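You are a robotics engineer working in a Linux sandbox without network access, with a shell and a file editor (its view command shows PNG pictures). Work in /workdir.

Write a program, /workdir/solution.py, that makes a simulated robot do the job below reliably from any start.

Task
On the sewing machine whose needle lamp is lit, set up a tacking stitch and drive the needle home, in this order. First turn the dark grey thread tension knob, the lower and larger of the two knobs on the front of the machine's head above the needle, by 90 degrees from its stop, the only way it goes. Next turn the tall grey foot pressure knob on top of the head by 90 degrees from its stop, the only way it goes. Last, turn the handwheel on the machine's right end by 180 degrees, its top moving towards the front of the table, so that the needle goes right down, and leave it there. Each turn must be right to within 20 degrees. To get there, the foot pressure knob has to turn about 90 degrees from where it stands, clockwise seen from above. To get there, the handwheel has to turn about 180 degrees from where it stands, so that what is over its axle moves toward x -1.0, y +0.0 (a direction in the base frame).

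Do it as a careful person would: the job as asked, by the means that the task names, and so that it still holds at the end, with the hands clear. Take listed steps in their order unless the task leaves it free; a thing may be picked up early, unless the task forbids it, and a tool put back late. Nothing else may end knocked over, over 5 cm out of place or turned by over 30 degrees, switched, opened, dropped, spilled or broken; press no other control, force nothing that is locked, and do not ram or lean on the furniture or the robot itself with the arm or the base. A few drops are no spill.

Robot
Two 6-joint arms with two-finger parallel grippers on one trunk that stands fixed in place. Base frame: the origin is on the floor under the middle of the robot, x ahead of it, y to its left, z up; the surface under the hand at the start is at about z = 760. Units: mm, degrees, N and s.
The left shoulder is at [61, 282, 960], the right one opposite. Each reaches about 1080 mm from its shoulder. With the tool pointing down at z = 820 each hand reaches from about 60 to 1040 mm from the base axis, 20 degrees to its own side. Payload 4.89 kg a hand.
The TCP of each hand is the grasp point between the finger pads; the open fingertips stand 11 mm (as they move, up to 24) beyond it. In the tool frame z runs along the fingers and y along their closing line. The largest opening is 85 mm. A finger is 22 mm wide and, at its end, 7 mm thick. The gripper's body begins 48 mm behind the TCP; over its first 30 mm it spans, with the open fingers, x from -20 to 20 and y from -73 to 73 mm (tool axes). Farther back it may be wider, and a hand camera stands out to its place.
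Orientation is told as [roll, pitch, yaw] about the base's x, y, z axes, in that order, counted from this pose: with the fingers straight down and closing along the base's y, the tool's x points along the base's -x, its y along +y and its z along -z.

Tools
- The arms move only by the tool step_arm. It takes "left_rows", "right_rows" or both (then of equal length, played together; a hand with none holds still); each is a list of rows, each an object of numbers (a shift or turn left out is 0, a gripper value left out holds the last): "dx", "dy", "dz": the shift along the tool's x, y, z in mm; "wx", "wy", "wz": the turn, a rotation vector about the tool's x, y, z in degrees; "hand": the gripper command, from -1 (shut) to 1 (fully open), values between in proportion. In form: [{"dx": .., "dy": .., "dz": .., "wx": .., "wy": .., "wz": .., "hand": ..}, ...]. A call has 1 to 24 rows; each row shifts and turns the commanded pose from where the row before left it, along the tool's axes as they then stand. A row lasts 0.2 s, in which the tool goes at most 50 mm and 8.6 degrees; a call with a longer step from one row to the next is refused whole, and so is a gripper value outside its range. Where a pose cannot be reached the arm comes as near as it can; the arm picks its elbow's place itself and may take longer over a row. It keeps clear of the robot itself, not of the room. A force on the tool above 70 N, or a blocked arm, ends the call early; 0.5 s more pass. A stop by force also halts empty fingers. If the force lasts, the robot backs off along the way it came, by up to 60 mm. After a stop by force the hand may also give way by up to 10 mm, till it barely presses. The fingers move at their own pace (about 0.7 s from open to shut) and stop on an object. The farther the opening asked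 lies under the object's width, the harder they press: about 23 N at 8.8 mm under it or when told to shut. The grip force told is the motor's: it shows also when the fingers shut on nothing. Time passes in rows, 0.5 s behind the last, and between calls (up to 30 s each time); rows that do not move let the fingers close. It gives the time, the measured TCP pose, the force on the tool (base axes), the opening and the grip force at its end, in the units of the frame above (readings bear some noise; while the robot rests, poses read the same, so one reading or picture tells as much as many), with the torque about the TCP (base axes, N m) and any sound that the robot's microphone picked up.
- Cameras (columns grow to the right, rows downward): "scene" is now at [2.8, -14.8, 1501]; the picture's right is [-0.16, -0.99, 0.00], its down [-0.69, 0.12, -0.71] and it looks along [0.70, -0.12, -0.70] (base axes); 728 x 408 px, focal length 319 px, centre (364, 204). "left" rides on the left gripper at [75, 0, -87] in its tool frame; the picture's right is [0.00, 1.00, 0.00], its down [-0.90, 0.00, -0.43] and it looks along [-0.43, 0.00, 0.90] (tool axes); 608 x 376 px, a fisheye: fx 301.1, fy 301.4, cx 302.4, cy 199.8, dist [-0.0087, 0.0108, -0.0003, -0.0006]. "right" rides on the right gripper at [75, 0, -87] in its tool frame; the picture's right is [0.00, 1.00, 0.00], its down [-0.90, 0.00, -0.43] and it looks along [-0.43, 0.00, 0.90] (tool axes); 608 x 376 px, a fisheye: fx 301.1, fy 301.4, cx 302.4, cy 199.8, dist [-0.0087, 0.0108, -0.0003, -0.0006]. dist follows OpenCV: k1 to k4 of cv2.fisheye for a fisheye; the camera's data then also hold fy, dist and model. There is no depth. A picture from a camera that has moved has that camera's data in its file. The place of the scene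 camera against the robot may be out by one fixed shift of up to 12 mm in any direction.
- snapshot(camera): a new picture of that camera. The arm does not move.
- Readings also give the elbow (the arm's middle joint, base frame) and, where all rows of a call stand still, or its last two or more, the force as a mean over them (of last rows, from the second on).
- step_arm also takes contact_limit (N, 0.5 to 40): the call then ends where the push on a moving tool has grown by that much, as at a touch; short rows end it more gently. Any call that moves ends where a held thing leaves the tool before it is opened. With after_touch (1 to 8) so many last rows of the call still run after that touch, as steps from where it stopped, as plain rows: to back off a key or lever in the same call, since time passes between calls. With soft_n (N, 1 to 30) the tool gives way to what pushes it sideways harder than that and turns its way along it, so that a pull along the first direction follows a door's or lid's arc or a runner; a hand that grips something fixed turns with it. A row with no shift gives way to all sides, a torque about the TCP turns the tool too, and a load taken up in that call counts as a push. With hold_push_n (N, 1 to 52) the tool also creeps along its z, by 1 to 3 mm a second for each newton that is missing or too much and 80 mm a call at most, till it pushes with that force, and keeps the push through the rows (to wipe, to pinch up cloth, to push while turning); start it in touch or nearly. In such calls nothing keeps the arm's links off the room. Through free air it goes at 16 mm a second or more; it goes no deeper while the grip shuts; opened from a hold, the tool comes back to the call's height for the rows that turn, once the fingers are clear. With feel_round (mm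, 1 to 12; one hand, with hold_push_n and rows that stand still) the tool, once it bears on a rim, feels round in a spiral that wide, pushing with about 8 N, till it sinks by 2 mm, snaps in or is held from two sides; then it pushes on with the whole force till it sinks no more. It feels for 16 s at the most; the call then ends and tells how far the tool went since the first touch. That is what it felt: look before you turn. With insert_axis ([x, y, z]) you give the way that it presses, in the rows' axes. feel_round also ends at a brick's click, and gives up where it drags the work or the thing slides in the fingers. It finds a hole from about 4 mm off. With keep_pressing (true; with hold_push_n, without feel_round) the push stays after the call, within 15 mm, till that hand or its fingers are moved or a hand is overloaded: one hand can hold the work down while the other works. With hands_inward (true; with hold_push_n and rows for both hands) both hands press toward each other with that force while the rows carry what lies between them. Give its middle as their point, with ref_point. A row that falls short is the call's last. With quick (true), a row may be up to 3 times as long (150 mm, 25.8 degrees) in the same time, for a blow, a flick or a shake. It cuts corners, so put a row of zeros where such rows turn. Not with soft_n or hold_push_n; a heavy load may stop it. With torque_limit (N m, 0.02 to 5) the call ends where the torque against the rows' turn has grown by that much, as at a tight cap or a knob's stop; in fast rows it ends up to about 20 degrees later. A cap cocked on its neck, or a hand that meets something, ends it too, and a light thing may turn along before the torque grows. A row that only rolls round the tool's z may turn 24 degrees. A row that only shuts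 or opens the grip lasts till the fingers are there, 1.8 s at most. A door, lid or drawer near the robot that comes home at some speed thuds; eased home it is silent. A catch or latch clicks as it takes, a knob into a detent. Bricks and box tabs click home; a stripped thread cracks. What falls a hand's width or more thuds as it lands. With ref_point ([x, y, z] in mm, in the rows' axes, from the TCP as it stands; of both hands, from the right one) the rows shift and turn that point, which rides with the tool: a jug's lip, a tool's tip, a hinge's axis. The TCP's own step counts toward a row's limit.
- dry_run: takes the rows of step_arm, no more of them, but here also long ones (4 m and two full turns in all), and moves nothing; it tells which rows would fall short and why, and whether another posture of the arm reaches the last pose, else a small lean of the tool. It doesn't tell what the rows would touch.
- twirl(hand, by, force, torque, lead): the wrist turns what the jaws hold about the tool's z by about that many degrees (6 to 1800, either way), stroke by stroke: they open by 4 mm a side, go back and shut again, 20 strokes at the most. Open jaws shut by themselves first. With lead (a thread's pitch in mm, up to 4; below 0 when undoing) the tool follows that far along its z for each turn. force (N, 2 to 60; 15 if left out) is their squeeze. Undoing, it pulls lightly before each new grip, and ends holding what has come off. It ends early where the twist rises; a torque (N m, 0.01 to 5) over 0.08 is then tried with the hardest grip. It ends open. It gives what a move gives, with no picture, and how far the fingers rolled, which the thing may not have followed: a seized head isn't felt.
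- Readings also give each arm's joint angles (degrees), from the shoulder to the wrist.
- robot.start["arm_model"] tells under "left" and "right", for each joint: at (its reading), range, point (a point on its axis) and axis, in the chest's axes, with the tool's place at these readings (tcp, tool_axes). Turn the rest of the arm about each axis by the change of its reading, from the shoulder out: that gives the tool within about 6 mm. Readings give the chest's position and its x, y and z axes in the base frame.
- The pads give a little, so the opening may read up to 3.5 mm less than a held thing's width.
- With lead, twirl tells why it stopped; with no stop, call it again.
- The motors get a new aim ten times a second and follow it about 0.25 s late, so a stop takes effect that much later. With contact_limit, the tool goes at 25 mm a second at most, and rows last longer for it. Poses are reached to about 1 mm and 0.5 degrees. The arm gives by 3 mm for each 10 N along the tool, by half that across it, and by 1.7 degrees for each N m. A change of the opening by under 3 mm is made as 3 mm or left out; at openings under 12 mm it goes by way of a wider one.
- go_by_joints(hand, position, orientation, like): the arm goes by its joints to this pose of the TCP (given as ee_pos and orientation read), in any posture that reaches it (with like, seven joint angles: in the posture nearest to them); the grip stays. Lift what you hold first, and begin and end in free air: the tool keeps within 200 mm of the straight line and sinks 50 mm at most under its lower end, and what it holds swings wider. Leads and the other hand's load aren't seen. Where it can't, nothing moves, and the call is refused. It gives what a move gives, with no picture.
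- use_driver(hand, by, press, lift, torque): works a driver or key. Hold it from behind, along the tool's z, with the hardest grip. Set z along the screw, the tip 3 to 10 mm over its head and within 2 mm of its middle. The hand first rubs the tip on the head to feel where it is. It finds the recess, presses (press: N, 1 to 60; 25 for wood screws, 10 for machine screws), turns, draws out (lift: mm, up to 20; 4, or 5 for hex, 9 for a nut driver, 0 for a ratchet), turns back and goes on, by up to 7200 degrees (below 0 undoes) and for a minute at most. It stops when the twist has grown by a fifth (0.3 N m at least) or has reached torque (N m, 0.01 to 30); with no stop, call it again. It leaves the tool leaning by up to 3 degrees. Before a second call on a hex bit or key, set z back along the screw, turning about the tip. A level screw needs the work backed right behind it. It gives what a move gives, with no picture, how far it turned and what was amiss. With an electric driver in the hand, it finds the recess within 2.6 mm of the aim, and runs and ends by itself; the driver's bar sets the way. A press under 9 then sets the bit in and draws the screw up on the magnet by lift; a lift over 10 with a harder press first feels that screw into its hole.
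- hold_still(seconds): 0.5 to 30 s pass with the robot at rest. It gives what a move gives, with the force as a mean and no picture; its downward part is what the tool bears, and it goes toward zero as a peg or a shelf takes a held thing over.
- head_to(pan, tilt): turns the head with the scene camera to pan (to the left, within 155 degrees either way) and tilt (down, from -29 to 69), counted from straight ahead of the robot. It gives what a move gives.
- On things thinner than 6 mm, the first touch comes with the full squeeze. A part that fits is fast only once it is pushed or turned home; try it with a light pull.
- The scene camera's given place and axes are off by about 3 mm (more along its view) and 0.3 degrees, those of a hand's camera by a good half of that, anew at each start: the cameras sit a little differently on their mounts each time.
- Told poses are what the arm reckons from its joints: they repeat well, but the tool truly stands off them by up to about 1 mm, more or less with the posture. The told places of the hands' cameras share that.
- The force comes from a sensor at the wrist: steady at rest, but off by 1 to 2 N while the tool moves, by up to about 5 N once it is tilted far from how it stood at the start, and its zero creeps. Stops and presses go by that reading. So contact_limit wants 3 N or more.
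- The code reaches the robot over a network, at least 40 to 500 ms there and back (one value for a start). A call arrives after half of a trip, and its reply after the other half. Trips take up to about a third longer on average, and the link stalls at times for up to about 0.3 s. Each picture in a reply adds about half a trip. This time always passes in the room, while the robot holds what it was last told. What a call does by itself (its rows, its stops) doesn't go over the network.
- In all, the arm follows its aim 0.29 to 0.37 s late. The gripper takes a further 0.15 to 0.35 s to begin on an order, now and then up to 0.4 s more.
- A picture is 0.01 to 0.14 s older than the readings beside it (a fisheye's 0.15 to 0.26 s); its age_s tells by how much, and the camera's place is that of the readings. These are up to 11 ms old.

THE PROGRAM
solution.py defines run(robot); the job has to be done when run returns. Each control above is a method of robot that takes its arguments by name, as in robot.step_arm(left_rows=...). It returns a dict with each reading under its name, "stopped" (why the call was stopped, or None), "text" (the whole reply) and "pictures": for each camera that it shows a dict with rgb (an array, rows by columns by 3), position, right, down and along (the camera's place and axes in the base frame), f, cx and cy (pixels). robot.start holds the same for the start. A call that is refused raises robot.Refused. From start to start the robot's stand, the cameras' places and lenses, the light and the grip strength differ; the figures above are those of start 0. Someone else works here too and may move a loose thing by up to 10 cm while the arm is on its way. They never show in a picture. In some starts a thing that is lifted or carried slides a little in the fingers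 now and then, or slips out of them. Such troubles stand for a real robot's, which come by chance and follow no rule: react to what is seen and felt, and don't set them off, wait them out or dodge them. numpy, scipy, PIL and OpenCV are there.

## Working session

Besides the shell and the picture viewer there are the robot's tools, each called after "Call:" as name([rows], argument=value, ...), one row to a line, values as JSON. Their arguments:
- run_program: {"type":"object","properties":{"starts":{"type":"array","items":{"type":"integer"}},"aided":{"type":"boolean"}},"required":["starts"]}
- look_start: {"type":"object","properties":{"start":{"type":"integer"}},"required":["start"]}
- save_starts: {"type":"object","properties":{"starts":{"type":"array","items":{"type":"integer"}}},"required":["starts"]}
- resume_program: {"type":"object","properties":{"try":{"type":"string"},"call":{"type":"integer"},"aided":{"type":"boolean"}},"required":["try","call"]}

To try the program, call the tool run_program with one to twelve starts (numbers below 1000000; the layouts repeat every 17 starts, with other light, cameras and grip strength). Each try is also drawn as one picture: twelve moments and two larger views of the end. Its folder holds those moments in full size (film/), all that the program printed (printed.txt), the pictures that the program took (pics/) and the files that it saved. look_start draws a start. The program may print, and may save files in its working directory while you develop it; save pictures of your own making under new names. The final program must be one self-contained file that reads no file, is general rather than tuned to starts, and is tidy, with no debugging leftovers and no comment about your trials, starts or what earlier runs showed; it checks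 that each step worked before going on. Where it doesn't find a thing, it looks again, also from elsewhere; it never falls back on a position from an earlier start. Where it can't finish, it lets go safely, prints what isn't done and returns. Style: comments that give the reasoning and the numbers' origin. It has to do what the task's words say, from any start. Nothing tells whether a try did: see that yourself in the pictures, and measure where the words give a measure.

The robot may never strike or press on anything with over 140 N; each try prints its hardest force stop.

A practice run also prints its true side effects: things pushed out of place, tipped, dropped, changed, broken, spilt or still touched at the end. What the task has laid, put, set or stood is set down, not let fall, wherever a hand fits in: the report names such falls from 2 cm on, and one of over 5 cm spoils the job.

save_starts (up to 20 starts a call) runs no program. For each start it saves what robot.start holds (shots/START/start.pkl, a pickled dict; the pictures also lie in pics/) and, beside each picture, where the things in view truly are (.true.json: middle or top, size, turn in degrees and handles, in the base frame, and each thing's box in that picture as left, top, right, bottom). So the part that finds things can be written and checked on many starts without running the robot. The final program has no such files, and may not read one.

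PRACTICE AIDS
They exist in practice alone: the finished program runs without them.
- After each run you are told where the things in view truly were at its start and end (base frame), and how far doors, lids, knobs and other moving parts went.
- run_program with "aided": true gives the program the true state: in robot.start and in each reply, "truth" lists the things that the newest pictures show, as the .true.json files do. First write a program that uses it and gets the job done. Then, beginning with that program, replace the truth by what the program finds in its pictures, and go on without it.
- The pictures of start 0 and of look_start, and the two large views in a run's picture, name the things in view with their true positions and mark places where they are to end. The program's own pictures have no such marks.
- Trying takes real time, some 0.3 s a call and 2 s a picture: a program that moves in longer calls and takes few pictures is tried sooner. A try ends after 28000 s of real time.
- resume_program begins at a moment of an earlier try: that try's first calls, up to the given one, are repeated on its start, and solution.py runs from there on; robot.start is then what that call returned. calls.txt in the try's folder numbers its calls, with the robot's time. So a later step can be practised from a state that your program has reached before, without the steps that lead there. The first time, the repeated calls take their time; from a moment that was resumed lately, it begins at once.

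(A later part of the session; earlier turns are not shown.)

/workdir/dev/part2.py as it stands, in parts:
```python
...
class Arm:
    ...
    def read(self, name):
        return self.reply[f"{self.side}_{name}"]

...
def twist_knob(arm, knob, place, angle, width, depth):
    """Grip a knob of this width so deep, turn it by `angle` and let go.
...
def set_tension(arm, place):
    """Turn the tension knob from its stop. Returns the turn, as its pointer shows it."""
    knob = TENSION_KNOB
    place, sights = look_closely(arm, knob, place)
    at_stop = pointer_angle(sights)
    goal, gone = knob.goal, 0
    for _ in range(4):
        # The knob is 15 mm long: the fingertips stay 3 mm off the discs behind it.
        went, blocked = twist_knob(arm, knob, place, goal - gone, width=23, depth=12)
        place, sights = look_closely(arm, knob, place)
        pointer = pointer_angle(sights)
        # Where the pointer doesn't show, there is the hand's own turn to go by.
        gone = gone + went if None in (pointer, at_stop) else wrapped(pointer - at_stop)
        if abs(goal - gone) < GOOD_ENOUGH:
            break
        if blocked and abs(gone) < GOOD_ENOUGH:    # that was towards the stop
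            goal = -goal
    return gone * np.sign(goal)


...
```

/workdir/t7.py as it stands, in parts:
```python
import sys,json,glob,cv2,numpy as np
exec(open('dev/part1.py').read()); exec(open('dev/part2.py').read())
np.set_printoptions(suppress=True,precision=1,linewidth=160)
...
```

Call:
run_program(starts=[114,120,87])

```text
start 114: the program ran to its end; ended at 185 s after 79 calls; force stops 0; side effects: none; picture: runs/019_start114/film.png
truly, at the start (base frame, mm): thread tension knob middle [656.0, 253.0, 845.0], turned to 0.0 degrees (shut 0.0, open 180.0); foot pressure knob middle [736.0, 288.0, 997.0], turned to 0.0 degrees (shut 0.0, open 180.0); handwheel middle [715.0, -142.0, 910.0], turned to 0.0 degrees (shut 0.0, open 360.0)
truly, at the end (base frame, mm): thread tension knob middle [656.0, 253.0, 845.0], turned to 89.7 degrees (shut 0.0, open 180.0); foot pressure knob middle [736.0, 288.0, 997.0], turned to 90.4 degrees (shut 0.0, open 180.0); handwheel middle [715.0, -142.0, 910.0], turned to 176.2 degrees (shut 0.0, open 360.0); pre-tension knob middle [661.0, 214.0, 948.0], turned to 90.0 degrees (shut 0.0, open 180.0); power switch middle [651.0, -58.0, 936.0], turned to 14.0 degrees (shut -14.0, open 14.0); bobbin winder latch middle [719.0, -31.0, 993.0], turned to 0.0 degrees (shut 0.0, open 26.0); winder spindle middle [715.0, 0.0, 985.0], turned to 0.0 degrees (shut 0.0, open 360.0); sew button middle [651.0, 5.0, 936.0], slid to -0.0 (shut 0.0, open 3.0); feather trim middle [638.0, -320.0, 761.0], its own corners [[620.0, -191.0, 761.0], [620.0, -449.0, 761.0], [650.0, -451.0, 761.0], [650.0, -189.0, 761.0]], 100% lying open; thread cone middle [940.0, -115.0, 1077.0], turned -90.0 degrees; stitch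 length dial middle [653.0, -30.0, 858.0], turned to 0.0 degrees (shut -90.0, open 90.0); reverse lever middle [631.0, -50.0, 816.0], turned to -0.0 degrees (shut 0.0, open 24.0); bobbin middle [824.0, -254.0, 768.0], turned -90.0 degrees; bobbin tray middle [810.0, -220.0, 767.0], turned -90.0 degrees; feather trim middle [631.0, 281.0, 762.0], its own corners [[506.0, 266.0, 761.0], [751.0, 269.0, 763.0], [747.0, 298.0, 762.0], [508.0, 296.0, 761.0]], 100% lying open; lint brush middle [830.0, -393.0, 765.0], turned -82.0 degrees
truly, parts that move: thread tension knob turns from 0 (shut) to 180 (open) degrees: 0 at the start, 0 to 89.7 on the way, 89.7 at the end; foot pressure knob turns from 0 (shut) to 180 (open) degrees: 0 at the start, 0 to 90.4 on the way, 90.4 at the end; handwheel turns from 0 (shut) to 360 (open) degrees: 0 at the start, -0.2 to 176.2 on the way, 176.2 at the end; power switch turns from -14 (shut) to 14 (open) degrees: 14 at the start, 14 to 14 on the way, 14 at the end; bobbin winder latch turns from 0 (shut) to 26 (open) degrees: 0 at the start, 0 to 0 on the way, 0 at the end; winder spindle turns from 0 (shut) to 360 (open) degrees: 0 at the start, 0 to 0 on the way, 0 at the end; sew button slides from 0 (shut) to 3 (open) mm: -0 at the start, -0 to -0 on the way, -0 at the end; stitch length dial turns from -90 (shut) to 90 (open) degrees: 0 at the start, 0 to 0 on the way, 0 at the end
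  seen [653.4 253.2 844.7] felt [646.  253.3 844.7] [0.2, 0.7, 1.2] stopped in row 8 (left hand): the force on the tool changed by as much as was asked; the commanded pose now lies on the row's line
     play 46.2 23 None [0.15] None [634.4, 253.1, 845.1] [-0.9, 1.9, 7.0] 23.2 35.9
The thread tension knob is turned by 89 degrees.
  seen [ 736.8  287.3 1016.9] felt [ 736.8  287.3 1026.4] [-0.3, 0.9, 2.0] stopped in row 8 (left hand): the force on the tool changed by as much as was asked; the commanded pose now lies on the row's line
     play 114.6 23 None [0.15] None [736.7, 286.7, 1033.1] [-1.3, -1.8, 1.5] 17.1 35.8
The foot pressure knob is turned by 90 degrees.
  seen [ 713.6 -153.2  939.2] felt [ 713.5 -154.2  939.2] [-0.7, -8.9, -1.6] stopped in row 12 (right hand): the force on the tool changed by as much as was asked; the commanded pose now lies on the row's li
The handwheel is turned by 176 degrees.

start 120: the program ran to its end; ended at 173 s after 77 calls; force stops 0; side effects: none; picture: runs/019_start120/film.png
truly, at the start (base frame, mm): thread tension knob middle [556.0, 253.0, 845.0], turned to 0.0 degrees (shut 0.0, open 180.0); foot pressure knob middle [636.0, 288.0, 997.0], turned to 0.0 degrees (shut 0.0, open 180.0); handwheel middle [615.0, -142.0, 910.0], turned to 0.0 degrees (shut 0.0, open 360.0); power switch middle [551.0, -58.0, 936.0], turned to 14.0 degrees (shut -14.0, open 14.0); bobbin winder latch middle [619.0, -30.0, 993.0], turned to 0.0 degrees (shut 0.0, open 26.0); winder spindle middle [615.0, 0.0, 985.0], turned to 0.0 degrees (shut 0.0, open 360.0); sew button middle [551.0, 5.0, 936.0], slid to -0.0 (shut 0.0, open 3.0); pre-tension knob middle [561.0, 214.0, 948.0], turned to 90.0 degrees (shut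 0.0, open 180.0); stitch length dial middle [553.0, -30.0, 858.0], turned to 0.0 degrees (shut -90.0, open 90.0)
truly, at the end (base frame, mm): thread tension knob middle [556.0, 253.0, 845.0], turned to 89.8 degrees (shut 0.0, open 180.0); foot pressure knob middle [636.0, 288.0, 997.0], turned to 90.1 degrees (shut 0.0, open 180.0); handwheel middle [615.0, -142.0, 910.0], turned to 179.3 degrees (shut 0.0, open 360.0); pre-tension knob middle [561.0, 214.0, 948.0], turned to 90.0 degrees (shut 0.0, open 180.0); power switch middle [551.0, -58.0, 936.0], turned to 14.0 degrees (shut -14.0, open 14.0); bobbin winder latch middle [619.0, -30.0, 993.0], turned to 0.0 degrees (shut 0.0, open 26.0); winder spindle middle [615.0, 0.0, 985.0], turned to 0.0 degrees (shut 0.0, open 360.0); sew button middle [551.0, 5.0, 936.0], slid to -0.0 (shut 0.0, open 3.0); feather trim middle [538.0, -320.0, 761.0], its own corners [[520.0, -191.0, 761.0], [520.0, -449.0, 761.0], [550.0, -451.0, 761.0], [550.0, -189.0, 761.0]], 100% lying open; thread cone middle [840.0, -115.0, 1077.0], turned -90.0 degrees; stitch length dial middle [553.0, -30.0, 858.0], turned to 0.0 degrees (shut -90.0, open 90.0); reverse lever middle [531.0, -50.0, 816.0], turned to -0.0 degrees (shut 0.0, open 24.0); bobbin middle [724.0, -254.0, 768.0], turned -90.0 degrees; bobbin tray middle [710.0, -220.0, 767.0], turned -90.0 degrees; feather trim middle [531.0, 281.0, 762.0], its own corners [[406.0, 266.0, 761.0], [651.0, 270.0, 763.0], [647.0, 298.0, 762.0], [408.0, 296.0, 761.0]], 100% lying open; lint brush middle [730.0, -393.0, 765.0], turned -82.0 degrees
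truly, parts that move: thread tension knob turns from 0 (shut) to 180 (open) degrees: 0 at the start, 0 to 89.8 on the way, 89.8 at the end; foot pressure knob turns from 0 (shut) to 180 (open) degrees: 0 at the start, 0 to 90.1 on the way, 90.1 at the end; handwheel turns from 0 (shut) to 360 (open) degrees: 0 at the start, 0 to 179.3 on the way, 179.3 at the end; power switch turns from -14 (shut) to 14 (open) degrees: 14 at the start, 14 to 14 on the way, 14 at the end; bobbin winder latch turns from 0 (shut) to 26 (open) degrees: 0 at the start, 0 to 0 on the way, 0 at the end; winder spindle turns from 0 (shut) to 360 (open) degrees: 0 at the start, 0 to 0 on the way, 0 at the end; sew button slides from 0 (shut) to 3 (open) mm: -0 at the start, -0 to -0 on the way, -0 at the end; pre-tension knob turns from 0 (shut) to 180 (open) degrees: 90 at the start, 90 to 90 on the way, 90 at the end
  seen [544.1 253.1 844.8] felt [545.7 253.1 844.8] [-1.3, -5.5, 3.8] stopped in row 13 (left hand): the force on the tool changed by as much as was asked; the commanded pose now lies on the row's lin
     play 45.3 23 None [0.15] None [533.9, 253.7, 844.5] [-2.2, -5.3, 6.5] 23.2 25.9
The thread tension knob is turned by 88 degrees.
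  seen [ 635.3  288.4 1029.2] felt [ 635.3  288.4 1026.4] [1.2, -0.6, 1.2] stopped in row 14 (left hand): the force on the tool changed by as much as was asked; the commanded pose now lies on the row's lin
     play 97.5 23 None [0.15] None [635.6, 288.6, 1034.4] [4.3, -1.0, 1.1] 17.1 25.9
The foot pressure knob is turned by 90 degrees.
  seen [ 616.1 -154.7  939.4] felt [ 616.1 -154.2  939.4] [0.9, -4.0, -2.6] stopped in row 12 (right hand): the force on the tool changed by as much as was asked; the commanded pose now lies on the row's li
The handwheel is turned by 179 degrees.

start 87: the program ran to its end; ended at 175 s after 81 calls; force stops 0; side effects: none; picture: runs/019_start87/film.png
truly, at the start (base frame, mm): thread tension knob middle [656.0, 253.0, 845.0], turned to 0.0 degrees (shut 0.0, open 180.0); foot pressure knob middle [736.0, 288.0, 997.0], turned to 0.0 degrees (shut 0.0, open 180.0); handwheel middle [715.0, -142.0, 910.0], turned to 0.0 degrees (shut 0.0, open 360.0)
truly, at the end (base frame, mm): thread tension knob middle [656.0, 253.0, 845.0], turned to 90.0 degrees (shut 0.0, open 180.0); foot pressure knob middle [736.0, 288.0, 997.0], turned to 90.1 degrees (shut 0.0, open 180.0); handwheel middle [715.0, -142.0, 910.0], turned to 178.9 degrees (shut 0.0, open 360.0); pre-tension knob middle [661.0, 214.0, 948.0], turned to 90.0 degrees (shut 0.0, open 180.0); power switch middle [651.0, -58.0, 936.0], turned to 14.0 degrees (shut -14.0, open 14.0); bobbin winder latch middle [719.0, -30.0, 993.0], turned to 0.0 degrees (shut 0.0, open 26.0); winder spindle middle [715.0, 0.0, 985.0], turned to 0.0 degrees (shut 0.0, open 360.0); sew button middle [651.0, 5.0, 936.0], slid to -0.0 (shut 0.0, open 3.0);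 feather trim middle [638.0, -320.0, 761.0], its own corners [[620.0, -191.0, 761.0], [620.0, -449.0, 761.0], [650.0, -451.0, 761.0], [650.0, -189.0, 761.0]], 100% lying open; thread cone middle [940.0, -115.0, 1077.0], turned -90.0 degrees; stitch length dial middle [653.0, -30.0, 858.0], turned to 0.0 degrees (shut -90.0, open 90.0); reverse lever middle [631.0, -50.0, 816.0], turned to -0.0 degrees (shut 0.0, open 24.0); bobbin middle [824.0, -254.0, 768.0], turned -90.0 degrees; bobbin tray middle [810.0, -220.0, 767.0], turned -90.0 degrees; feather trim middle [631.0, 281.0, 762.0], its own corners [[506.0, 266.0, 761.0], [751.0, 270.0, 763.0], [747.0, 298.0, 762.0], [508.0, 296.0, 761.0]], 100% lying open; lint brush middle [830.0, -393.0, 765.0], turned -82.0 degrees
truly, parts that move: thread tension knob turns from 0 (shut) to 180 (open) degrees: 0 at the start, 0 to 90 on the way, 90 at the end; foot pressure knob turns from 0 (shut) to 180 (open) degrees: 0 at the start, 0 to 90.1 on the way, 90.1 at the end; handwheel turns from 0 (shut) to 360 (open) degrees: 0 at the start, -0.2 to 178.9 on the way, 178.9 at the end; power switch turns from -14 (shut) to 14 (open) degrees: 14 at the start, 14 to 14 on the way, 14 at the end; bobbin winder latch turns from 0 (shut) to 26 (open) degrees: 0 at the start, 0 to 0 on the way, 0 at the end; winder spindle turns from 0 (shut) to 360 (open) degrees: 0 at the start, 0 to 0 on the way, 0 at the end; sew button slides from 0 (shut) to 3 (open) mm: -0 at the start, -0 to -0 on the way, -0 at the end; stitch length dial turns from -90 (shut) to 90 (open) degrees: 0 at the start, 0 to 0 on the way, 0 at the end
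  seen [652.1 252.7 843.7] felt [645.4 252.8 843.7] [0.9, -5.2, -2.7] stopped in row 9 (left hand): the force on the tool changed by as much as was asked; the commanded pose now lies on the row's line
     play 42.2 23 None [0.15] None [633.5, 254.4, 844.1] [1.7, -1.0, -1.0] 23.2 37.3
The thread tension knob is turned by 91 degrees.
  seen [ 736.5  287.2 1016.8] felt [ 736.5  287.2 1026.3] [0.0, 0.2, 1.3] stopped in row 7 (left hand): the force on the tool changed by as much as was asked; the commanded pose now lies on the row's line
     play 103.9 23 None [0.15] None [735.4, 288.7, 1033.2] [-1.8, 5.5, -0.3] 17.2 36.8
The foot pressure knob is turned by 90 degrees.
  seen [ 715.  -146.3  939.7] felt [ 714.9 -153.8  939.7] [1.7, -0.7, -0.3] stopped in row 8 (right hand): the force on the tool changed by as much as was asked; the commanded pose now lies on the row's lin
The handwheel is turned by 179 degrees.
```

```bash
cd /workdir && python - <<'EOF'
s=open('dev/part2.py').read()
a='''        # The knob is 15 mm long: the fingertips stay 3 mm off the discs behind it.
        went, blocked = twist_knob(arm, knob, place, goal - gone, width=23, depth=12)
'''
b='''        # From the stud's end the knob reaches 17 mm back; the fingertips stop 3 mm short.
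        went, blocked = twist_knob(arm, knob, place, goal - gone, width=23, depth=14)
'''
assert a in s
open('dev/part2.py','w').write(s.replace(a,b))
EOF
cat dev/part1.py dev/part2.py > solution.py && python - <<'EOF'
import ast,re
src=open('/workdir/solution.py').read(); t=ast.parse(src)
names=[n.name for n in ast.walk(t) if isinstance(n,(ast.FunctionDef,ast.ClassDef))]+re.findall(r'^([A-Z_]+) =',src,re.M)
print('unused:',[n for n in names if len(re.findall(r'\b'+n+r'\b',src))<2])
print('long:',[i for i,l in enumerate(src.split('\n')) if len(l)>100], 'prints:',src.count('print('), 'open:', 'open(' in src)
EOF
md5sum solution.py
```

```text
unused: ['run']
long: [] prints: 3 open: False
2ee52e026f01167fadc421abb4cea357  solution.py
```

Call:
run_program(starts=[17003,17004,17005,17006,17007,17008,17009,17010,17011,17012,17013,17014])

```text
start 17003: the program ran to its end; ended at 148 s after 75 calls; force stops 0; side effects: none; picture: runs/020_start17003/film.png
truly, at the start (base frame, mm): thread tension knob middle [656.0, 253.0, 845.0], turned to 0.0 degrees (shut 0.0, open 180.0); foot pressure knob middle [736.0, 288.0, 997.0], turned to 0.0 degrees (shut 0.0, open 180.0); handwheel middle [715.0, -142.0, 910.0], turned to 0.0 degrees (shut 0.0, open 360.0); power switch middle [651.0, -58.0, 936.0], turned to 14.0 degrees (shut -14.0, open 14.0); sew button middle [651.0, 5.0, 936.0], slid to -0.0 (shut 0.0, open 3.0); bobbin winder latch middle [719.0, -31.0, 993.0], turned to 0.0 degrees (shut 0.0, open 26.0); winder spindle middle [715.0, 0.0, 985.0], turned to 0.0 degrees (shut 0.0, open 360.0)
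truly, at the end (base frame, mm): thread tension knob middle [656.0, 253.0, 845.0], turned to 89.7 degrees (shut 0.0, open 180.0); foot pressure knob middle [736.0, 288.0, 997.0], turned to 90.3 degrees (shut 0.0, open 180.0); handwheel middle [715.0, -142.0, 910.0], turned to 177.0 degrees (shut 0.0, open 360.0); pre-tension knob middle [661.0, 214.0, 948.0], turned to 90.0 degrees (shut 0.0, open 180.0); power switch middle [651.0, -58.0, 936.0], turned to 14.0 degrees (shut -14.0, open 14.0); bobbin winder latch middle [719.0, -31.0, 993.0], turned to 0.0 degrees (shut 0.0, open 26.0); winder spindle middle [715.0, 0.0, 985.0], turned to 0.0 degrees (shut 0.0, open 360.0); sew button middle [651.0, 5.0, 936.0], slid to -0.0 (shut 0.0, open 3.0); feather trim middle [638.0, -320.0, 761.0], its own corners [[620.0, -191.0, 761.0], [620.0, -449.0, 761.0], [650.0, -451.0, 761.0], [650.0, -189.0, 761.0]], 100% lying open; thread cone middle [940.0, -115.0, 1077.0], turned -90.0 degrees; stitch length dial middle [653.0, -30.0, 858.0], turned to 0.0 degrees (shut -90.0, open 90.0); reverse lever middle [631.0, -50.0, 816.0], turned to -0.0 degrees (shut 0.0, open 24.0); bobbin middle [824.0, -254.0, 768.0], turned -90.0 degrees; bobbin tray middle [810.0, -220.0, 767.0], turned -90.0 degrees; feather trim middle [631.0, 281.0, 762.0], its own corners [[506.0, 266.0, 761.0], [751.0, 269.0, 763.0], [747.0, 298.0, 762.0], [508.0, 296.0, 761.0]], 100% lying open; lint brush middle [830.0, -393.0, 765.0], turned -82.0 degrees
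truly, parts that move: thread tension knob turns from 0 (shut) to 180 (open) degrees: 0 at the start, 0 to 89.7 on the way, 89.7 at the end; foot pressure knob turns from 0 (shut) to 180 (open) degrees: 0 at the start, 0 to 90.3 on the way, 90.3 at the end; handwheel turns from 0 (shut) to 360 (open) degrees: 0 at the start, -0.1 to 177 on the way, 177 at the end; power switch turns from -14 (shut) to 14 (open) degrees: 14 at the start, 14 to 14 on the way, 14 at the end; sew button slides from 0 (shut) to 3 (open) mm: -0 at the start, -0 to -0 on the way, -0 at the end; bobbin winder latch turns from 0 (shut) to 26 (open) degrees: 0 at the start, 0 to 0 on the way, 0 at the end; winder spindle turns from 0 (shut) to 360 (open) degrees: 0 at the start, 0 to 0 on the way, 0 at the end; stitch length dial turns from -90 (shut) to 90 (open) degrees: 0 at the start, 0 to 0 on the way, 0 at the end
The thread tension knob is turned by 89 degrees.
The foot pressure knob is turned by 90 degrees.
The handwheel is turned by 177 degrees.

start 17004: the program ran to its end; ended at 155 s after 73 calls; force stops 0; side effects: none; picture: runs/020_start17004/film.png
truly, at the start (base frame, mm): thread tension knob middle [556.0, 253.0, 845.0], turned to 0.0 degrees (shut 0.0, open 180.0); foot pressure knob middle [636.0, 288.0, 997.0], turned to 0.0 degrees (shut 0.0, open 180.0); handwheel middle [615.0, -142.0, 910.0], turned to 0.0 degrees (shut 0.0, open 360.0); pre-tension knob middle [561.0, 214.0, 948.0], turned to 90.0 degrees (shut 0.0, open 180.0); bobbin winder latch middle [619.0, -30.0, 993.0], turned to 0.0 degrees (shut 0.0, open 26.0); winder spindle middle [615.0, 0.0, 985.0], turned to 0.0 degrees (shut 0.0, open 360.0); power switch middle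 [551.0, -58.0, 936.0], turned to 14.0 degrees (shut -14.0, open 14.0); needle lamp button middle [552.0, -24.0, 936.0], slid to -0.0 (shut 0.0, open 3.0); sew button middle [551.0, 5.0, 936.0], slid to -0.0 (shut 0.0, open 3.0)
truly, at the end (base frame, mm): thread tension knob middle [556.0, 253.0, 845.0], turned to 90.0 degrees (shut 0.0, open 180.0); foot pressure knob middle [636.0, 288.0, 997.0], turned to 89.9 degrees (shut 0.0, open 180.0); handwheel middle [615.0, -142.0, 910.0], turned to 178.5 degrees (shut 0.0, open 360.0); pre-tension knob middle [561.0, 214.0, 948.0], turned to 90.0 degrees (shut 0.0, open 180.0); power switch middle [551.0, -58.0, 936.0], turned to 14.0 degrees (shut -14.0, open 14.0); bobbin winder latch middle [619.0, -30.0, 993.0], turned to 0.0 degrees (shut 0.0, open 26.0); winder spindle middle [615.0, 0.0, 985.0], turned to 0.0 degrees (shut 0.0, open 360.0); sew button middle [551.0, 5.0, 936.0], slid to -0.0 (shut 0.0, open 3.0); feather trim middle [538.0, -320.0, 761.0], its own corners [[520.0, -191.0, 761.0], [520.0, -449.0, 761.0], [550.0, -451.0, 761.0], [550.0, -189.0, 761.0]], 100% lying open; thread cone middle [840.0, -115.0, 1077.0], turned -90.0 degrees; stitch length dial middle [553.0, -30.0, 858.0], turned to 0.0 degrees (shut -90.0, open 90.0); reverse lever middle [531.0, -50.0, 816.0], turned to -0.0 degrees (shut 0.0, open 24.0); empty bobbin middle [694.0, -220.0, 768.0], turned -90.0 degrees; empty bobbin middle [694.0, -186.0, 768.0], turned -90.0 degrees; bobbin middle [724.0, -254.0, 768.0], turned -90.0 degrees; bobbin tray middle [710.0, -220.0, 767.0], turned -90.0 degrees
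truly, parts that move: thread tension knob turns from 0 (shut) to 180 (open) degrees: 0 at the start, 0 to 90 on the way, 90 at the end; foot pressure knob turns from 0 (shut) to 180 (open) degrees: 0 at the start, 0 to 89.9 on the way, 89.9 at the end; handwheel turns from 0 (shut) to 360 (open) degrees: 0 at the start, -0.2 to 178.5 on the way, 178.5 at the end; pre-tension knob turns from 0 (shut) to 180 (open) degrees: 90 at the start, 90 to 90 on the way, 90 at the end; bobbin winder latch turns from 0 (shut) to 26 (open) degrees: 0 at the start, 0 to 0 on the way, 0 at the end; winder spindle turns from 0 (shut) to 360 (open) degrees: 0 at the start, 0 to 0 on the way, 0 at the end; power switch turns from -14 (shut) to 14 (open) degrees: 14 at the start, 14 to 14 on the way, 14 at the end; needle lamp button slides from 0 (shut) to 3 (open) mm: -0 at the start, -0 to -0 on the way, -0 at the end
The thread tension knob is turned by 88 degrees.
The foot pressure knob is turned by 90 degrees.
The handwheel is turned by 179 degrees.

start 17005: the program ran to its end; ended at 149 s after 73 calls; force stops 0; side effects: none; picture: runs/020_start17005/film.png
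truly, at the start (base frame, mm): thread tension knob middle [656.0, 253.0, 845.0], turned to 0.0 degrees (shut 0.0, open 180.0); foot pressure knob middle [736.0, 288.0, 997.0], turned to 0.0 degrees (shut 0.0, open 180.0); handwheel middle [715.0, -142.0, 910.0], turned to 0.0 degrees (shut 0.0, open 360.0); pre-tension knob middle [661.0, 214.0, 948.0], turned to 90.0 degrees (shut 0.0, open 180.0); power switch middle [651.0, -58.0, 936.0], turned to 14.0 degrees (shut -14.0, open 14.0); sew button middle [651.0, 5.0, 936.0], slid to -0.0 (shut 0.0, open 3.0); bobbin winder latch middle [719.0, -31.0, 993.0], turned to 0.0 degrees (shut 0.0, open 26.0); winder spindle middle [715.0, 0.0, 985.0], turned to 0.0 degrees (shut 0.0, open 360.0)
truly, at the end (base frame, mm): thread tension knob middle [656.0, 253.0, 845.0], turned to 90.2 degrees (shut 0.0, open 180.0); foot pressure knob middle [736.0, 288.0, 997.0], turned to 90.0 degrees (shut 0.0, open 180.0); handwheel middle [715.0, -142.0, 910.0], turned to 181.0 degrees (shut 0.0, open 360.0); pre-tension knob middle [661.0, 214.0, 948.0], turned to 90.0 degrees (shut 0.0, open 180.0); power switch middle [651.0, -58.0, 936.0], turned to 14.0 degrees (shut -14.0, open 14.0); bobbin winder latch middle [719.0, -31.0, 993.0], turned to 0.0 degrees (shut 0.0, open 26.0); winder spindle middle [715.0, 0.0, 985.0], turned to 0.0 degrees (shut 0.0, open 360.0); sew button middle [651.0, 5.0, 936.0], slid to -0.0 (shut 0.0, open 3.0); feather trim middle [638.0, -320.0, 761.0], its own corners [[620.0, -191.0, 761.0], [620.0, -449.0, 761.0], [650.0, -451.0, 761.0], [650.0, -189.0, 761.0]], 100% lying open; thread cone middle [940.0, -115.0, 1077.0], turned -90.0 degrees; stitch length dial middle [653.0, -30.0,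 858.0], turned to 0.0 degrees (shut -90.0, open 90.0); reverse lever middle [631.0, -50.0, 816.0], turned to -0.0 degrees (shut 0.0, open 24.0); empty bobbin middle [794.0, -186.0, 768.0], turned -90.0 degrees; bobbin middle [824.0, -254.0, 768.0], turned -90.0 degrees; bobbin tray middle [810.0, -220.0, 767.0], turned -90.0 degrees; feather trim middle [631.0, 281.0, 762.0], its own corners [[506.0, 266.0, 761.0], [751.0, 269.0, 763.0], [747.0, 298.0, 762.0], [508.0, 296.0, 761.0]], 100% lying open
truly, parts that move: thread tension knob turns from 0 (shut) to 180 (open) degrees: 0 at the start, 0 to 90.2 on the way, 90.2 at the end; foot pressure knob turns from 0 (shut) to 180 (open) degrees: 0 at the start, 0 to 90 on the way, 90 at the end; handwheel turns from 0 (shut) to 360 (open) degrees: 0 at the start, -0.7 to 181 on the way, 181 at the end; pre-tension knob turns from 0 (shut) to 180 (open) degrees: 90 at the start, 90 to 90 on the way, 90 at the end; power switch turns from -14 (shut) to 14 (open) degrees: 14 at the start, 14 to 14 on the way, 14 at the end; sew button slides from 0 (shut) to 3 (open) mm: -0 at the start, -0 to -0 on the way, -0 at the end; bobbin winder latch turns from 0 (shut) to 26 (open) degrees: 0 at the start, 0 to 0 on the way, 0 at the end; winder spindle turns from 0 (shut) to 360 (open) degrees: 0 at the start, 0 to 0 on the way, 0 at the end
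The thread tension knob is turned by 89 degrees.
The foot pressure knob is turned by 90 degrees.
The handwheel is turned by 181 degrees.

start 17006: the program ran to its end; ended at 151 s after 75 calls; force stops 0; side effects: none; picture: runs/020_start17006/film.png
truly, at the start (base frame, mm): thread tension knob middle [656.0, 253.0, 845.0], turned to 0.0 degrees (shut 0.0, open 180.0); foot pressure knob middle [736.0, 288.0, 997.0], turned to 0.0 degrees (shut 0.0, open 180.0); handwheel middle [715.0, -142.0, 910.0], turned to 0.0 degrees (shut 0.0, open 360.0); pre-tension knob middle [661.0, 214.0, 948.0], turned to 90.0 degrees (shut 0.0, open 180.0); winder spindle middle [715.0, 0.0, 985.0], turned to 0.0 degrees (shut 0.0, open 360.0); sew button middle [651.0, 5.0, 936.0], slid to -0.0 (shut 0.0, open 3.0)
truly, at the end (base frame, mm): thread tension knob middle [656.0, 253.0, 845.0], turned to 89.8 degrees (shut 0.0, open 180.0); foot pressure knob middle [736.0, 288.0, 997.0], turned to 90.3 degrees (shut 0.0, open 180.0); handwheel middle [715.0, -142.0, 910.0], turned to 177.1 degrees (shut 0.0, open 360.0); pre-tension knob middle [661.0, 214.0, 948.0], turned to 90.0 degrees (shut 0.0, open 180.0); power switch middle [651.0, -58.0, 936.0], turned to 14.0 degrees (shut -14.0, open 14.0); bobbin winder latch middle [719.0, -30.0, 993.0], turned to 0.0 degrees (shut 0.0, open 26.0); winder spindle middle [715.0, 0.0, 985.0], turned to 0.0 degrees (shut 0.0, open 360.0); sew button middle [651.0, 5.0, 936.0], slid to -0.0 (shut 0.0, open 3.0); feather trim middle [638.0, -320.0, 761.0], its own corners [[620.0, -191.0, 761.0], [620.0, -449.0, 761.0], [650.0, -451.0, 761.0], [650.0, -189.0, 761.0]], 100% lying open; thread cone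 middle [940.0, -115.0, 1077.0], turned -90.0 degrees; stitch length dial middle [653.0, -30.0, 858.0], turned to 0.0 degrees (shut -90.0, open 90.0); reverse lever middle [631.0, -50.0, 816.0], turned to -0.0 degrees (shut 0.0, open 24.0); empty bobbin middle [794.0, -186.0, 768.0], turned -90.0 degrees; bobbin tray middle [810.0, -220.0, 767.0], turned -90.0 degrees; feather trim middle [631.0, 281.0, 762.0], its own corners [[506.0, 266.0, 761.0], [751.0, 270.0, 763.0], [747.0, 298.0, 762.0], [508.0, 296.0, 761.0]], 100% lying open; lint brush middle [830.0, -393.0, 765.0], turned -82.0 degrees
truly, parts that move: thread tension knob turns from 0 (shut) to 180 (open) degrees: 0 at the start, 0 to 89.8 on the way, 89.8 at the end; foot pressure knob turns from 0 (shut) to 180 (open) degrees: 0 at the start, 0 to 90.3 on the way, 90.3 at the end; handwheel turns from 0 (shut) to 360 (open) degrees: 0 at the start, -0.2 to 177.1 on the way, 177.1 at the end; pre-tension knob turns from 0 (shut) to 180 (open) degrees: 90 at the start, 90 to 90 on the way, 90 at the end; winder spindle turns from 0 (shut) to 360 (open) degrees: 0 at the start, 0 to 0 on the way, 0 at the end; sew button slides from 0 (shut) to 3 (open) mm: -0 at the start, -0 to -0 on the way, -0 at the end; power switch turns from -14 (shut) to 14 (open) degrees: 14 at the start, 14 to 14 on the way, 14 at the end; bobbin winder latch turns from 0 (shut) to 26 (open) degrees: 0 at the start, 0 to 0 on the way, 0 at the end
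The thread tension knob is turned by 89 degrees.
The foot pressure knob is turned by 90 degrees.
The handwheel is turned by 177 degrees.

start 17007: the program ran to its end; ended at 151 s after 75 calls; force stops 0; side effects: none; picture: runs/020_start17007/film.png
truly, at the start (base frame, mm): thread tension knob middle [556.0, 253.0, 845.0], turned to 0.0 degrees (shut 0.0, open 180.0); foot pressure knob middle [636.0, 288.0, 997.0], turned to 0.0 degrees (shut 0.0, open 180.0); handwheel middle [615.0, -142.0, 910.0], turned to 0.0 degrees (shut 0.0, open 360.0); pre-tension knob middle [561.0, 214.0, 948.0], turned to 90.0 degrees (shut 0.0, open 180.0); bobbin winder latch middle [619.0, -30.0, 993.0], turned to 0.0 degrees (shut 0.0, open 26.0); power switch middle [551.0, -58.0, 936.0], turned to 14.0 degrees (shut -14.0, open 14.0); winder spindle middle [615.0, 0.0, 985.0], turned to 0.0 degrees (shut 0.0, open 360.0); needle lamp button middle [552.0, -24.0, 936.0], slid to -0.0 (shut 0.0, open 3.0); sew button middle [551.0, 5.0, 936.0], slid to -0.0 (shut 0.0, open 3.0)
truly, at the end (base frame, mm): thread tension knob middle [556.0, 253.0, 845.0], turned to 90.2 degrees (shut 0.0, open 180.0); foot pressure knob middle [636.0, 288.0, 997.0], turned to 90.0 degrees (shut 0.0, open 180.0); handwheel middle [615.0, -142.0, 910.0], turned to 176.5 degrees (shut 0.0, open 360.0); pre-tension knob middle [561.0, 214.0, 948.0], turned to 90.0 degrees (shut 0.0, open 180.0); power switch middle [551.0, -58.0, 936.0], turned to 14.0 degrees (shut -14.0, open 14.0); bobbin winder latch middle [619.0, -30.0, 993.0], turned to 0.0 degrees (shut 0.0, open 26.0); winder spindle middle [615.0, 0.0, 985.0], turned to 0.0 degrees (shut 0.0, open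 360.0); sew button middle [551.0, 5.0, 936.0], slid to -0.0 (shut 0.0, open 3.0); feather trim middle [538.0, -320.0, 761.0], its own corners [[520.0, -191.0, 761.0], [520.0, -449.0, 761.0], [550.0, -451.0, 761.0], [550.0, -189.0, 761.0]], 100% lying open; thread cone middle [840.0, -115.0, 1077.0], turned -90.0 degrees; stitch length dial middle [553.0, -30.0, 858.0], turned to 0.0 degrees (shut -90.0, open 90.0); reverse lever middle [531.0, -50.0, 816.0], turned to -0.0 degrees (shut 0.0, open 24.0); empty bobbin middle [694.0, -220.0, 768.0], turned -90.0 degrees; bobbin middle [724.0, -254.0, 768.0], turned -90.0 degrees; bobbin tray middle [710.0, -220.0, 767.0], turned -90.0 degrees; feather trim middle [531.0, 281.0, 762.0], its own corners [[406.0, 266.0, 761.0], [651.0, 270.0, 763.0], [647.0, 298.0, 762.0], [408.0, 296.0, 761.0]], 100% lying open
truly, parts that move: thread tension knob turns from 0 (shut) to 180 (open) degrees: 0 at the start, 0 to 90.2 on the way, 90.2 at the end; foot pressure knob turns from 0 (shut) to 180 (open) degrees: 0 at the start, 0 to 90 on the way, 90 at the end; handwheel turns from 0 (shut) to 360 (open) degrees: 0 at the start, 0 to 176.5 on the way, 176.5 at the end; pre-tension knob turns from 0 (shut) to 180 (open) degrees: 90 at the start, 90 to 90 on the way, 90 at the end; bobbin winder latch turns from 0 (shut) to 26 (open) degrees: 0 at the start, 0 to 0 on the way, 0 at the end; power switch turns from -14 (shut) to 14 (open) degrees: 14 at the start, 14 to 14 on the way, 14 at the end; winder spindle turns from 0 (shut) to 360 (open) degrees: 0 at the start, 0 to 0 on the way, 0 at the end; needle lamp button slides from 0 (shut) to 3 (open) mm: -0 at the start, -0 to -0 on the way, -0 at the end
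The thread tension knob is turned by 91 degrees.
The foot pressure knob is turned by 90 degrees.
The handwheel is turned by 176 degrees.

start 17008: the program ran to its end; ended at 176 s after 75 calls; force stops 0; side effects: none; picture: runs/020_start17008/film.png
truly, at the start (base frame, mm): thread tension knob middle [656.0, 253.0, 845.0], turned to 0.0 degrees (shut 0.0, open 180.0); foot pressure knob middle [736.0, 288.0, 997.0], turned to 0.0 degrees (shut 0.0, open 180.0); handwheel middle [715.0, -142.0, 910.0], turned to 0.0 degrees (shut 0.0, open 360.0)
truly, at the end (base frame, mm): thread tension knob middle [656.0, 253.0, 845.0], turned to 90.2 degrees (shut 0.0, open 180.0); foot pressure knob middle [736.0, 288.0, 997.0], turned to 90.0 degrees (shut 0.0, open 180.0); handwheel middle [715.0, -142.0, 910.0], turned to 176.2 degrees (shut 0.0, open 360.0); pre-tension knob middle [661.0, 214.0, 948.0], turned to 90.0 degrees (shut 0.0, open 180.0); power switch middle [651.0, -58.0, 936.0], turned to 14.0 degrees (shut -14.0, open 14.0); bobbin winder latch middle [719.0, -31.0, 993.0], turned to 0.0 degrees (shut 0.0, open 26.0); winder spindle middle [715.0, 0.0, 985.0], turned to 0.0 degrees (shut 0.0, open 360.0); sew button middle [651.0, 5.0, 936.0], slid to -0.0 (shut 0.0, open 3.0); feather trim middle [638.0, -320.0, 761.0], its own corners [[620.0, -191.0, 761.0], [620.0, -449.0, 761.0], [650.0, -451.0, 761.0], [650.0, -189.0, 761.0]], 100% lying open; thread cone middle [940.0, -115.0, 1077.0], turned -90.0 degrees; stitch length dial middle [653.0, -30.0, 858.0], turned to 0.0 degrees (shut -90.0, open 90.0); reverse lever middle [631.0, -50.0, 816.0], turned to -0.0 degrees (shut 0.0, open 24.0); empty bobbin middle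 [794.0, -220.0, 768.0], turned -90.0 degrees; empty bobbin middle [794.0, -186.0, 768.0], turned -90.0 degrees; bobbin middle [824.0, -254.0, 768.0], turned -90.0 degrees; bobbin tray middle [810.0, -220.0, 767.0], turned -90.0 degrees
truly, parts that move: thread tension knob turns from 0 (shut) to 180 (open) degrees: 0 at the start, 0 to 90.2 on the way, 90.2 at the end; foot pressure knob turns from 0 (shut) to 180 (open) degrees: 0 at the start, 0 to 90 on the way, 90 at the end; handwheel turns from 0 (shut) to 360 (open) degrees: 0 at the start, -0.2 to 176.2 on the way, 176.2 at the end; power switch turns from -14 (shut) to 14 (open) degrees: 14 at the start, 14 to 14 on the way, 14 at the end; bobbin winder latch turns from 0 (shut) to 26 (open) degrees: 0 at the start, 0 to 0 on the way, 0 at the end; winder spindle turns from 0 (shut) to 360 (open) degrees: 0 at the start, 0 to 0 on the way, 0 at the end; sew button slides from 0 (shut) to 3 (open) mm: -0 at the start, -0 to -0 on the way, -0 at the end; stitch length dial turns from -90 (shut) to 90 (open) degrees: 0 at the start, 0 to 0 on the way, 0 at the end
The thread tension knob is turned by 90 degrees.
The foot pressure knob is turned by 90 degrees.
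The handwheel is turned by 176 degrees.

start 17009: the program ran to its end; ended at 179 s after 73 calls; force stops 0; side effects: none; picture: runs/020_start17009/film.png
truly, at the start (base frame, mm): thread tension knob middle [656.0, 253.0, 845.0], turned to 0.0 degrees (shut 0.0, open 180.0); foot pressure knob middle [736.0, 288.0, 997.0], turned to 0.0 degrees (shut 0.0, open 180.0); handwheel middle [715.0, -142.0, 910.0], turned to 0.0 degrees (shut 0.0, open 360.0); power switch middle [651.0, -58.0, 936.0], turned to 14.0 degrees (shut -14.0, open 14.0)
truly, at the end (base frame, mm): thread tension knob middle [656.0, 253.0, 845.0], turned to 90.0 degrees (shut 0.0, open 180.0); foot pressure knob middle [736.0, 288.0, 997.0], turned to 90.2 degrees (shut 0.0, open 180.0); handwheel middle [715.0, -142.0, 910.0], turned to 175.2 degrees (shut 0.0, open 360.0); pre-tension knob middle [661.0, 214.0, 948.0], turned to 90.0 degrees (shut 0.0, open 180.0); power switch middle [651.0, -58.0, 936.0], turned to 14.0 degrees (shut -14.0, open 14.0); bobbin winder latch middle [719.0, -31.0, 993.0], turned to 0.0 degrees (shut 0.0, open 26.0); winder spindle middle [715.0, 0.0, 985.0], turned to 0.0 degrees (shut 0.0, open 360.0); sew button middle [651.0, 5.0, 936.0], slid to -0.0 (shut 0.0, open 3.0); feather trim middle [638.0, -320.0, 761.0], its own corners [[620.0, -191.0, 761.0], [620.0, -449.0, 761.0], [650.0, -451.0, 761.0], [650.0, -189.0, 761.0]], 100% lying open; thread cone middle [940.0, -115.0, 1077.0], turned -90.0 degrees; stitch length dial middle [653.0, -30.0, 858.0], turned to 0.0 degrees (shut -90.0, open 90.0); reverse lever middle [631.0, -50.0, 816.0], turned to -0.0 degrees (shut 0.0, open 24.0); empty bobbin middle [794.0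, -220.0, 768.0], turned -90.0 degrees; bobbin middle [824.0, -254.0, 768.0], turned -90.0 degrees; bobbin tray middle [810.0, -220.0, 767.0], turned -90.0 degrees; feather trim middle [631.0, 281.0, 762.0], its own corners [[506.0, 266.0, 761.0], [751.0, 269.0, 763.0], [747.0, 298.0, 762.0], [508.0, 296.0, 761.0]], 100% lying open
truly, parts that move: thread tension knob turns from 0 (shut) to 180 (open) degrees: 0 at the start, 0 to 90 on the way, 90 at the end; foot pressure knob turns from 0 (shut) to 180 (open) degrees: 0 at the start, 0 to 90.2 on the way, 90.2 at the end; handwheel turns from 0 (shut) to 360 (open) degrees: 0 at the start, 0 to 175.2 on the way, 175.2 at the end; power switch turns from -14 (shut) to 14 (open) degrees: 14 at the start, 14 to 14 on the way, 14 at the end; bobbin winder latch turns from 0 (shut) to 26 (open) degrees: 0 at the start, 0 to 0 on the way, 0 at the end; winder spindle turns from 0 (shut) to 360 (open) degrees: 0 at the start, 0 to 0 on the way, 0 at the end; sew button slides from 0 (shut) to 3 (open) mm: -0 at the start, -0 to -0 on the way, -0 at the end; stitch length dial turns from -90 (shut) to 90 (open) degrees: 0 at the start, 0 to 0 on the way, 0 at the end
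The thread tension knob is turned by 90 degrees.
The foot pressure knob is turned by 90 degrees.
The handwheel is turned by 175 degrees.

start 17010: the program ran to its end; ended at 167 s after 75 calls; force stops 0; side effects: none; picture: runs/020_start17010/film.png
truly, at the start (base frame, mm): thread tension knob middle [556.0, 253.0, 845.0], turned to 0.0 degrees (shut 0.0, open 180.0); foot pressure knob middle [636.0, 288.0, 997.0], turned to 0.0 degrees (shut 0.0, open 180.0); handwheel middle [615.0, -142.0, 910.0], turned to 0.0 degrees (shut 0.0, open 360.0); bobbin winder latch middle [619.0, -30.0, 993.0], turned to 0.0 degrees (shut 0.0, open 26.0); winder spindle middle [615.0, 0.0, 985.0], turned to 0.0 degrees (shut 0.0, open 360.0); power switch middle [551.0, -58.0, 936.0], turned to 14.0 degrees (shut -14.0, open 14.0); sew button middle [551.0, 5.0, 936.0], slid to -0.0 (shut 0.0, open 3.0); pre-tension knob middle [561.0, 214.0, 948.0], turned to 90.0 degrees (shut 0.0, open 180.0)
truly, at the end (base frame, mm): thread tension knob middle [556.0, 253.0, 845.0], turned to 89.8 degrees (shut 0.0, open 180.0); foot pressure knob middle [636.0, 288.0, 997.0], turned to 90.3 degrees (shut 0.0, open 180.0); handwheel middle [615.0, -142.0, 910.0], turned to 176.8 degrees (shut 0.0, open 360.0); pre-tension knob middle [561.0, 214.0, 948.0], turned to 90.0 degrees (shut 0.0, open 180.0); power switch middle [551.0, -58.0, 936.0], turned to 14.0 degrees (shut -14.0, open 14.0); bobbin winder latch middle [619.0, -30.0, 993.0], turned to 0.0 degrees (shut 0.0, open 26.0); winder spindle middle [615.0, 0.0, 985.0], turned to 0.0 degrees (shut 0.0, open 360.0); sew button middle [551.0, 5.0, 936.0], slid to -0.0 (shut 0.0, open 3.0);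 feather trim middle [538.0, -320.0, 761.0], its own corners [[520.0, -191.0, 761.0], [520.0, -449.0, 761.0], [550.0, -451.0, 761.0], [550.0, -189.0, 761.0]], 100% lying open; thread cone middle [840.0, -115.0, 1077.0], turned -90.0 degrees; stitch length dial middle [553.0, -30.0, 858.0], turned to 0.0 degrees (shut -90.0, open 90.0); reverse lever middle [531.0, -50.0, 816.0], turned to -0.0 degrees (shut 0.0, open 24.0); empty bobbin middle [694.0, -220.0, 768.0], turned -90.0 degrees; bobbin middle [724.0, -254.0, 768.0], turned -90.0 degrees; bobbin tray middle [710.0, -220.0, 767.0], turned -90.0 degrees; feather trim middle [531.0, 281.0, 762.0], its own corners [[406.0, 266.0, 761.0], [651.0, 270.0, 763.0], [647.0, 298.0, 762.0], [408.0, 296.0, 761.0]], 100% lying open
truly, parts that move: thread tension knob turns from 0 (shut) to 180 (open) degrees: 0 at the start, 0 to 89.8 on the way, 89.8 at the end; foot pressure knob turns from 0 (shut) to 180 (open) degrees: 0 at the start, 0 to 90.3 on the way, 90.3 at the end; handwheel turns from 0 (shut) to 360 (open) degrees: 0 at the start, 0 to 176.8 on the way, 176.8 at the end; bobbin winder latch turns from 0 (shut) to 26 (open) degrees: 0 at the start, 0 to 0 on the way, 0 at the end; winder spindle turns from 0 (shut) to 360 (open) degrees: 0 at the start, 0 to 0 on the way, 0 at the end; power switch turns from -14 (shut) to 14 (open) degrees: 14 at the start, 14 to 14 on the way, 14 at the end; sew button slides from 0 (shut) to 3 (open) mm: -0 at the start, -0 to -0 on the way, -0 at the end; pre-tension knob turns from 0 (shut) to 180 (open) degrees: 90 at the start, 90 to 90 on the way, 90 at the end
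The thread tension knob is turned by 89 degrees.
The foot pressure knob is turned by 90 degrees.
The handwheel is turned by 177 degrees.

start 17011: the program ran to its end; ended at 165 s after 75 calls; force stops 0; side effects: none; picture: runs/020_start17011/film.png
truly, at the start (base frame, mm): thread tension knob middle [656.0, 253.0, 845.0], turned to 0.0 degrees (shut 0.0, open 180.0); foot pressure knob middle [736.0, 288.0, 997.0], turned to 0.0 degrees (shut 0.0, open 180.0); handwheel middle [715.0, -142.0, 910.0], turned to 0.0 degrees (shut 0.0, open 360.0); power switch middle [651.0, -58.0, 936.0], turned to 14.0 degrees (shut -14.0, open 14.0)
truly, at the end (base frame, mm): thread tension knob middle [656.0, 253.0, 845.0], turned to 89.7 degrees (shut 0.0, open 180.0); foot pressure knob middle [736.0, 288.0, 997.0], turned to 90.5 degrees (shut 0.0, open 180.0); handwheel middle [715.0, -142.0, 910.0], turned to 176.9 degrees (shut 0.0, open 360.0); pre-tension knob middle [661.0, 214.0, 948.0], turned to 90.0 degrees (shut 0.0, open 180.0); power switch middle [651.0, -58.0, 936.0], turned to 14.0 degrees (shut -14.0, open 14.0); bobbin winder latch middle [719.0, -31.0, 993.0], turned to 0.0 degrees (shut 0.0, open 26.0); winder spindle middle [715.0, 0.0, 985.0], turned to 0.0 degrees (shut 0.0, open 360.0); sew button middle [651.0, 5.0, 936.0], slid to -0.0 (shut 0.0, open 3.0); feather trim middle [638.0, -320.0, 761.0], its own corners [[620.0, -191.0, 761.0], [620.0, -449.0, 761.0], [650.0, -451.0, 761.0], [650.0, -189.0, 761.0]], 100% lying open; thread cone middle [940.0, -115.0, 1077.0], turned -90.0 degrees; stitch length dial middle [653.0, -30.0, 858.0], turned to 0.0 degrees (shut -90.0, open 90.0); reverse lever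 middle [631.0, -50.0, 816.0], turned to -0.0 degrees (shut 0.0, open 24.0); empty bobbin middle [794.0, -220.0, 768.0], turned -90.0 degrees; empty bobbin middle [794.0, -186.0, 768.0], turned -90.0 degrees; bobbin middle [824.0, -254.0, 768.0], turned -90.0 degrees; bobbin tray middle [810.0, -220.0, 767.0], turned -90.0 degrees
truly, parts that move: thread tension knob turns from 0 (shut) to 180 (open) degrees: 0 at the start, 0 to 89.7 on the way, 89.7 at the end; foot pressure knob turns from 0 (shut) to 180 (open) degrees: 0 at the start, 0 to 90.5 on the way, 90.5 at the end; handwheel turns from 0 (shut) to 360 (open) degrees: 0 at the start, 0 to 176.9 on the way, 176.9 at the end; power switch turns from -14 (shut) to 14 (open) degrees: 14 at the start, 14 to 14 on the way, 14 at the end; bobbin winder latch turns from 0 (shut) to 26 (open) degrees: 0 at the start, 0 to 0 on the way, 0 at the end; winder spindle turns from 0 (shut) to 360 (open) degrees: 0 at the start, 0 to 0 on the way, 0 at the end; sew button slides from 0 (shut) to 3 (open) mm: -0 at the start, -0 to -0 on the way, -0 at the end; stitch length dial turns from -90 (shut) to 90 (open) degrees: 0 at the start, 0 to 0 on the way, 0 at the end
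The thread tension knob is turned by 89 degrees.
The foot pressure knob is turned by 90 degrees.
The handwheel is turned by 177 degrees.

start 17012: the program ran to its end; ended at 151 s after 73 calls; force stops 0; side effects: none; picture: runs/020_start17012/film.png
truly, at the start (base frame, mm): thread tension knob middle [656.0, 253.0, 845.0], turned to 0.0 degrees (shut 0.0, open 180.0); foot pressure knob middle [736.0, 288.0, 997.0], turned to 0.0 degrees (shut 0.0, open 180.0); handwheel middle [715.0, -142.0, 910.0], turned to 0.0 degrees (shut 0.0, open 360.0); power switch middle [651.0, -58.0, 936.0], turned to 14.0 degrees (shut -14.0, open 14.0); sew button middle [651.0, 5.0, 936.0], slid to -0.0 (shut 0.0, open 3.0); pre-tension knob middle [661.0, 214.0, 948.0], turned to 90.0 degrees (shut 0.0, open 180.0); bobbin winder latch middle [719.0, -31.0, 993.0], turned to 0.0 degrees (shut 0.0, open 26.0)
truly, at the end (base frame, mm): thread tension knob middle [656.0, 253.0, 845.0], turned to 90.0 degrees (shut 0.0, open 180.0); foot pressure knob middle [736.0, 288.0, 997.0], turned to 90.3 degrees (shut 0.0, open 180.0); handwheel middle [715.0, -142.0, 910.0], turned to 179.4 degrees (shut 0.0, open 360.0); pre-tension knob middle [661.0, 214.0, 948.0], turned to 90.0 degrees (shut 0.0, open 180.0); power switch middle [651.0, -58.0, 936.0], turned to 14.0 degrees (shut -14.0, open 14.0); bobbin winder latch middle [719.0, -31.0, 993.0], turned to 0.0 degrees (shut 0.0, open 26.0); winder spindle middle [715.0, 0.0, 985.0], turned to 0.0 degrees (shut 0.0, open 360.0); sew button middle [651.0, 5.0, 936.0], slid to -0.0 (shut 0.0, open 3.0); feather trim middle [638.0, -320.0, 761.0], its own corners [[620.0, -191.0, 761.0], [620.0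, -449.0, 761.0], [650.0, -451.0, 761.0], [650.0, -189.0, 761.0]], 100% lying open; thread cone middle [940.0, -115.0, 1077.0], turned -90.0 degrees; stitch length dial middle [653.0, -30.0, 858.0], turned to 0.0 degrees (shut -90.0, open 90.0); reverse lever middle [631.0, -50.0, 816.0], turned to -0.0 degrees (shut 0.0, open 24.0); bobbin middle [824.0, -254.0, 768.0], turned -90.0 degrees; bobbin tray middle [810.0, -220.0, 767.0], turned -90.0 degrees; feather trim middle [631.0, 281.0, 762.0], its own corners [[506.0, 266.0, 761.0], [751.0, 269.0, 763.0], [747.0, 298.0, 762.0], [508.0, 296.0, 761.0]], 100% lying open; lint brush middle [830.0, -393.0, 765.0], turned -82.0 degrees
truly, parts that move: thread tension knob turns from 0 (shut) to 180 (open) degrees: 0 at the start, 0 to 90 on the way, 90 at the end; foot pressure knob turns from 0 (shut) to 180 (open) degrees: 0 at the start, 0 to 90.3 on the way, 90.3 at the end; handwheel turns from 0 (shut) to 360 (open) degrees: 0 at the start, -0.2 to 179.4 on the way, 179.4 at the end; power switch turns from -14 (shut) to 14 (open) degrees: 14 at the start, 14 to 14 on the way, 14 at the end; sew button slides from 0 (shut) to 3 (open) mm: -0 at the start, -0 to -0 on the way, -0 at the end; pre-tension knob turns from 0 (shut) to 180 (open) degrees: 90 at the start, 90 to 90 on the way, 90 at the end; bobbin winder latch turns from 0 (shut) to 26 (open) degrees: 0 at the start, 0 to 0 on the way, 0 at the end; winder spindle turns from 0 (shut) to 360 (open) degrees: 0 at the start, 0 to 0 on the way, 0 at the end
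The thread tension knob is turned by 89 degrees.
The foot pressure knob is turned by 90 degrees.
The handwheel is turned by 179 degrees.

start 17013: the program ran to its end; ended at 161 s after 73 calls; force stops 0; side effects: none; picture: runs/020_start17013/film.png
truly, at the start (base frame, mm): thread tension knob middle [556.0, 253.0, 845.0], turned to 0.0 degrees (shut 0.0, open 180.0); foot pressure knob middle [636.0, 288.0, 997.0], turned to 0.0 degrees (shut 0.0, open 180.0); handwheel middle [615.0, -142.0, 910.0], turned to 0.0 degrees (shut 0.0, open 360.0); bobbin winder latch middle [619.0, -30.0, 993.0], turned to 0.0 degrees (shut 0.0, open 26.0); winder spindle middle [615.0, 0.0, 985.0], turned to 0.0 degrees (shut 0.0, open 360.0); power switch middle [551.0, -58.0, 936.0], turned to 14.0 degrees (shut -14.0, open 14.0); sew button middle [551.0, 5.0, 936.0], slid to -0.0 (shut 0.0, open 3.0); stitch length dial middle [553.0, -30.0, 858.0], turned to 0.0 degrees (shut -90.0, open 90.0); pre-tension knob middle [561.0, 214.0, 948.0], turned to 90.0 degrees (shut 0.0, open 180.0)
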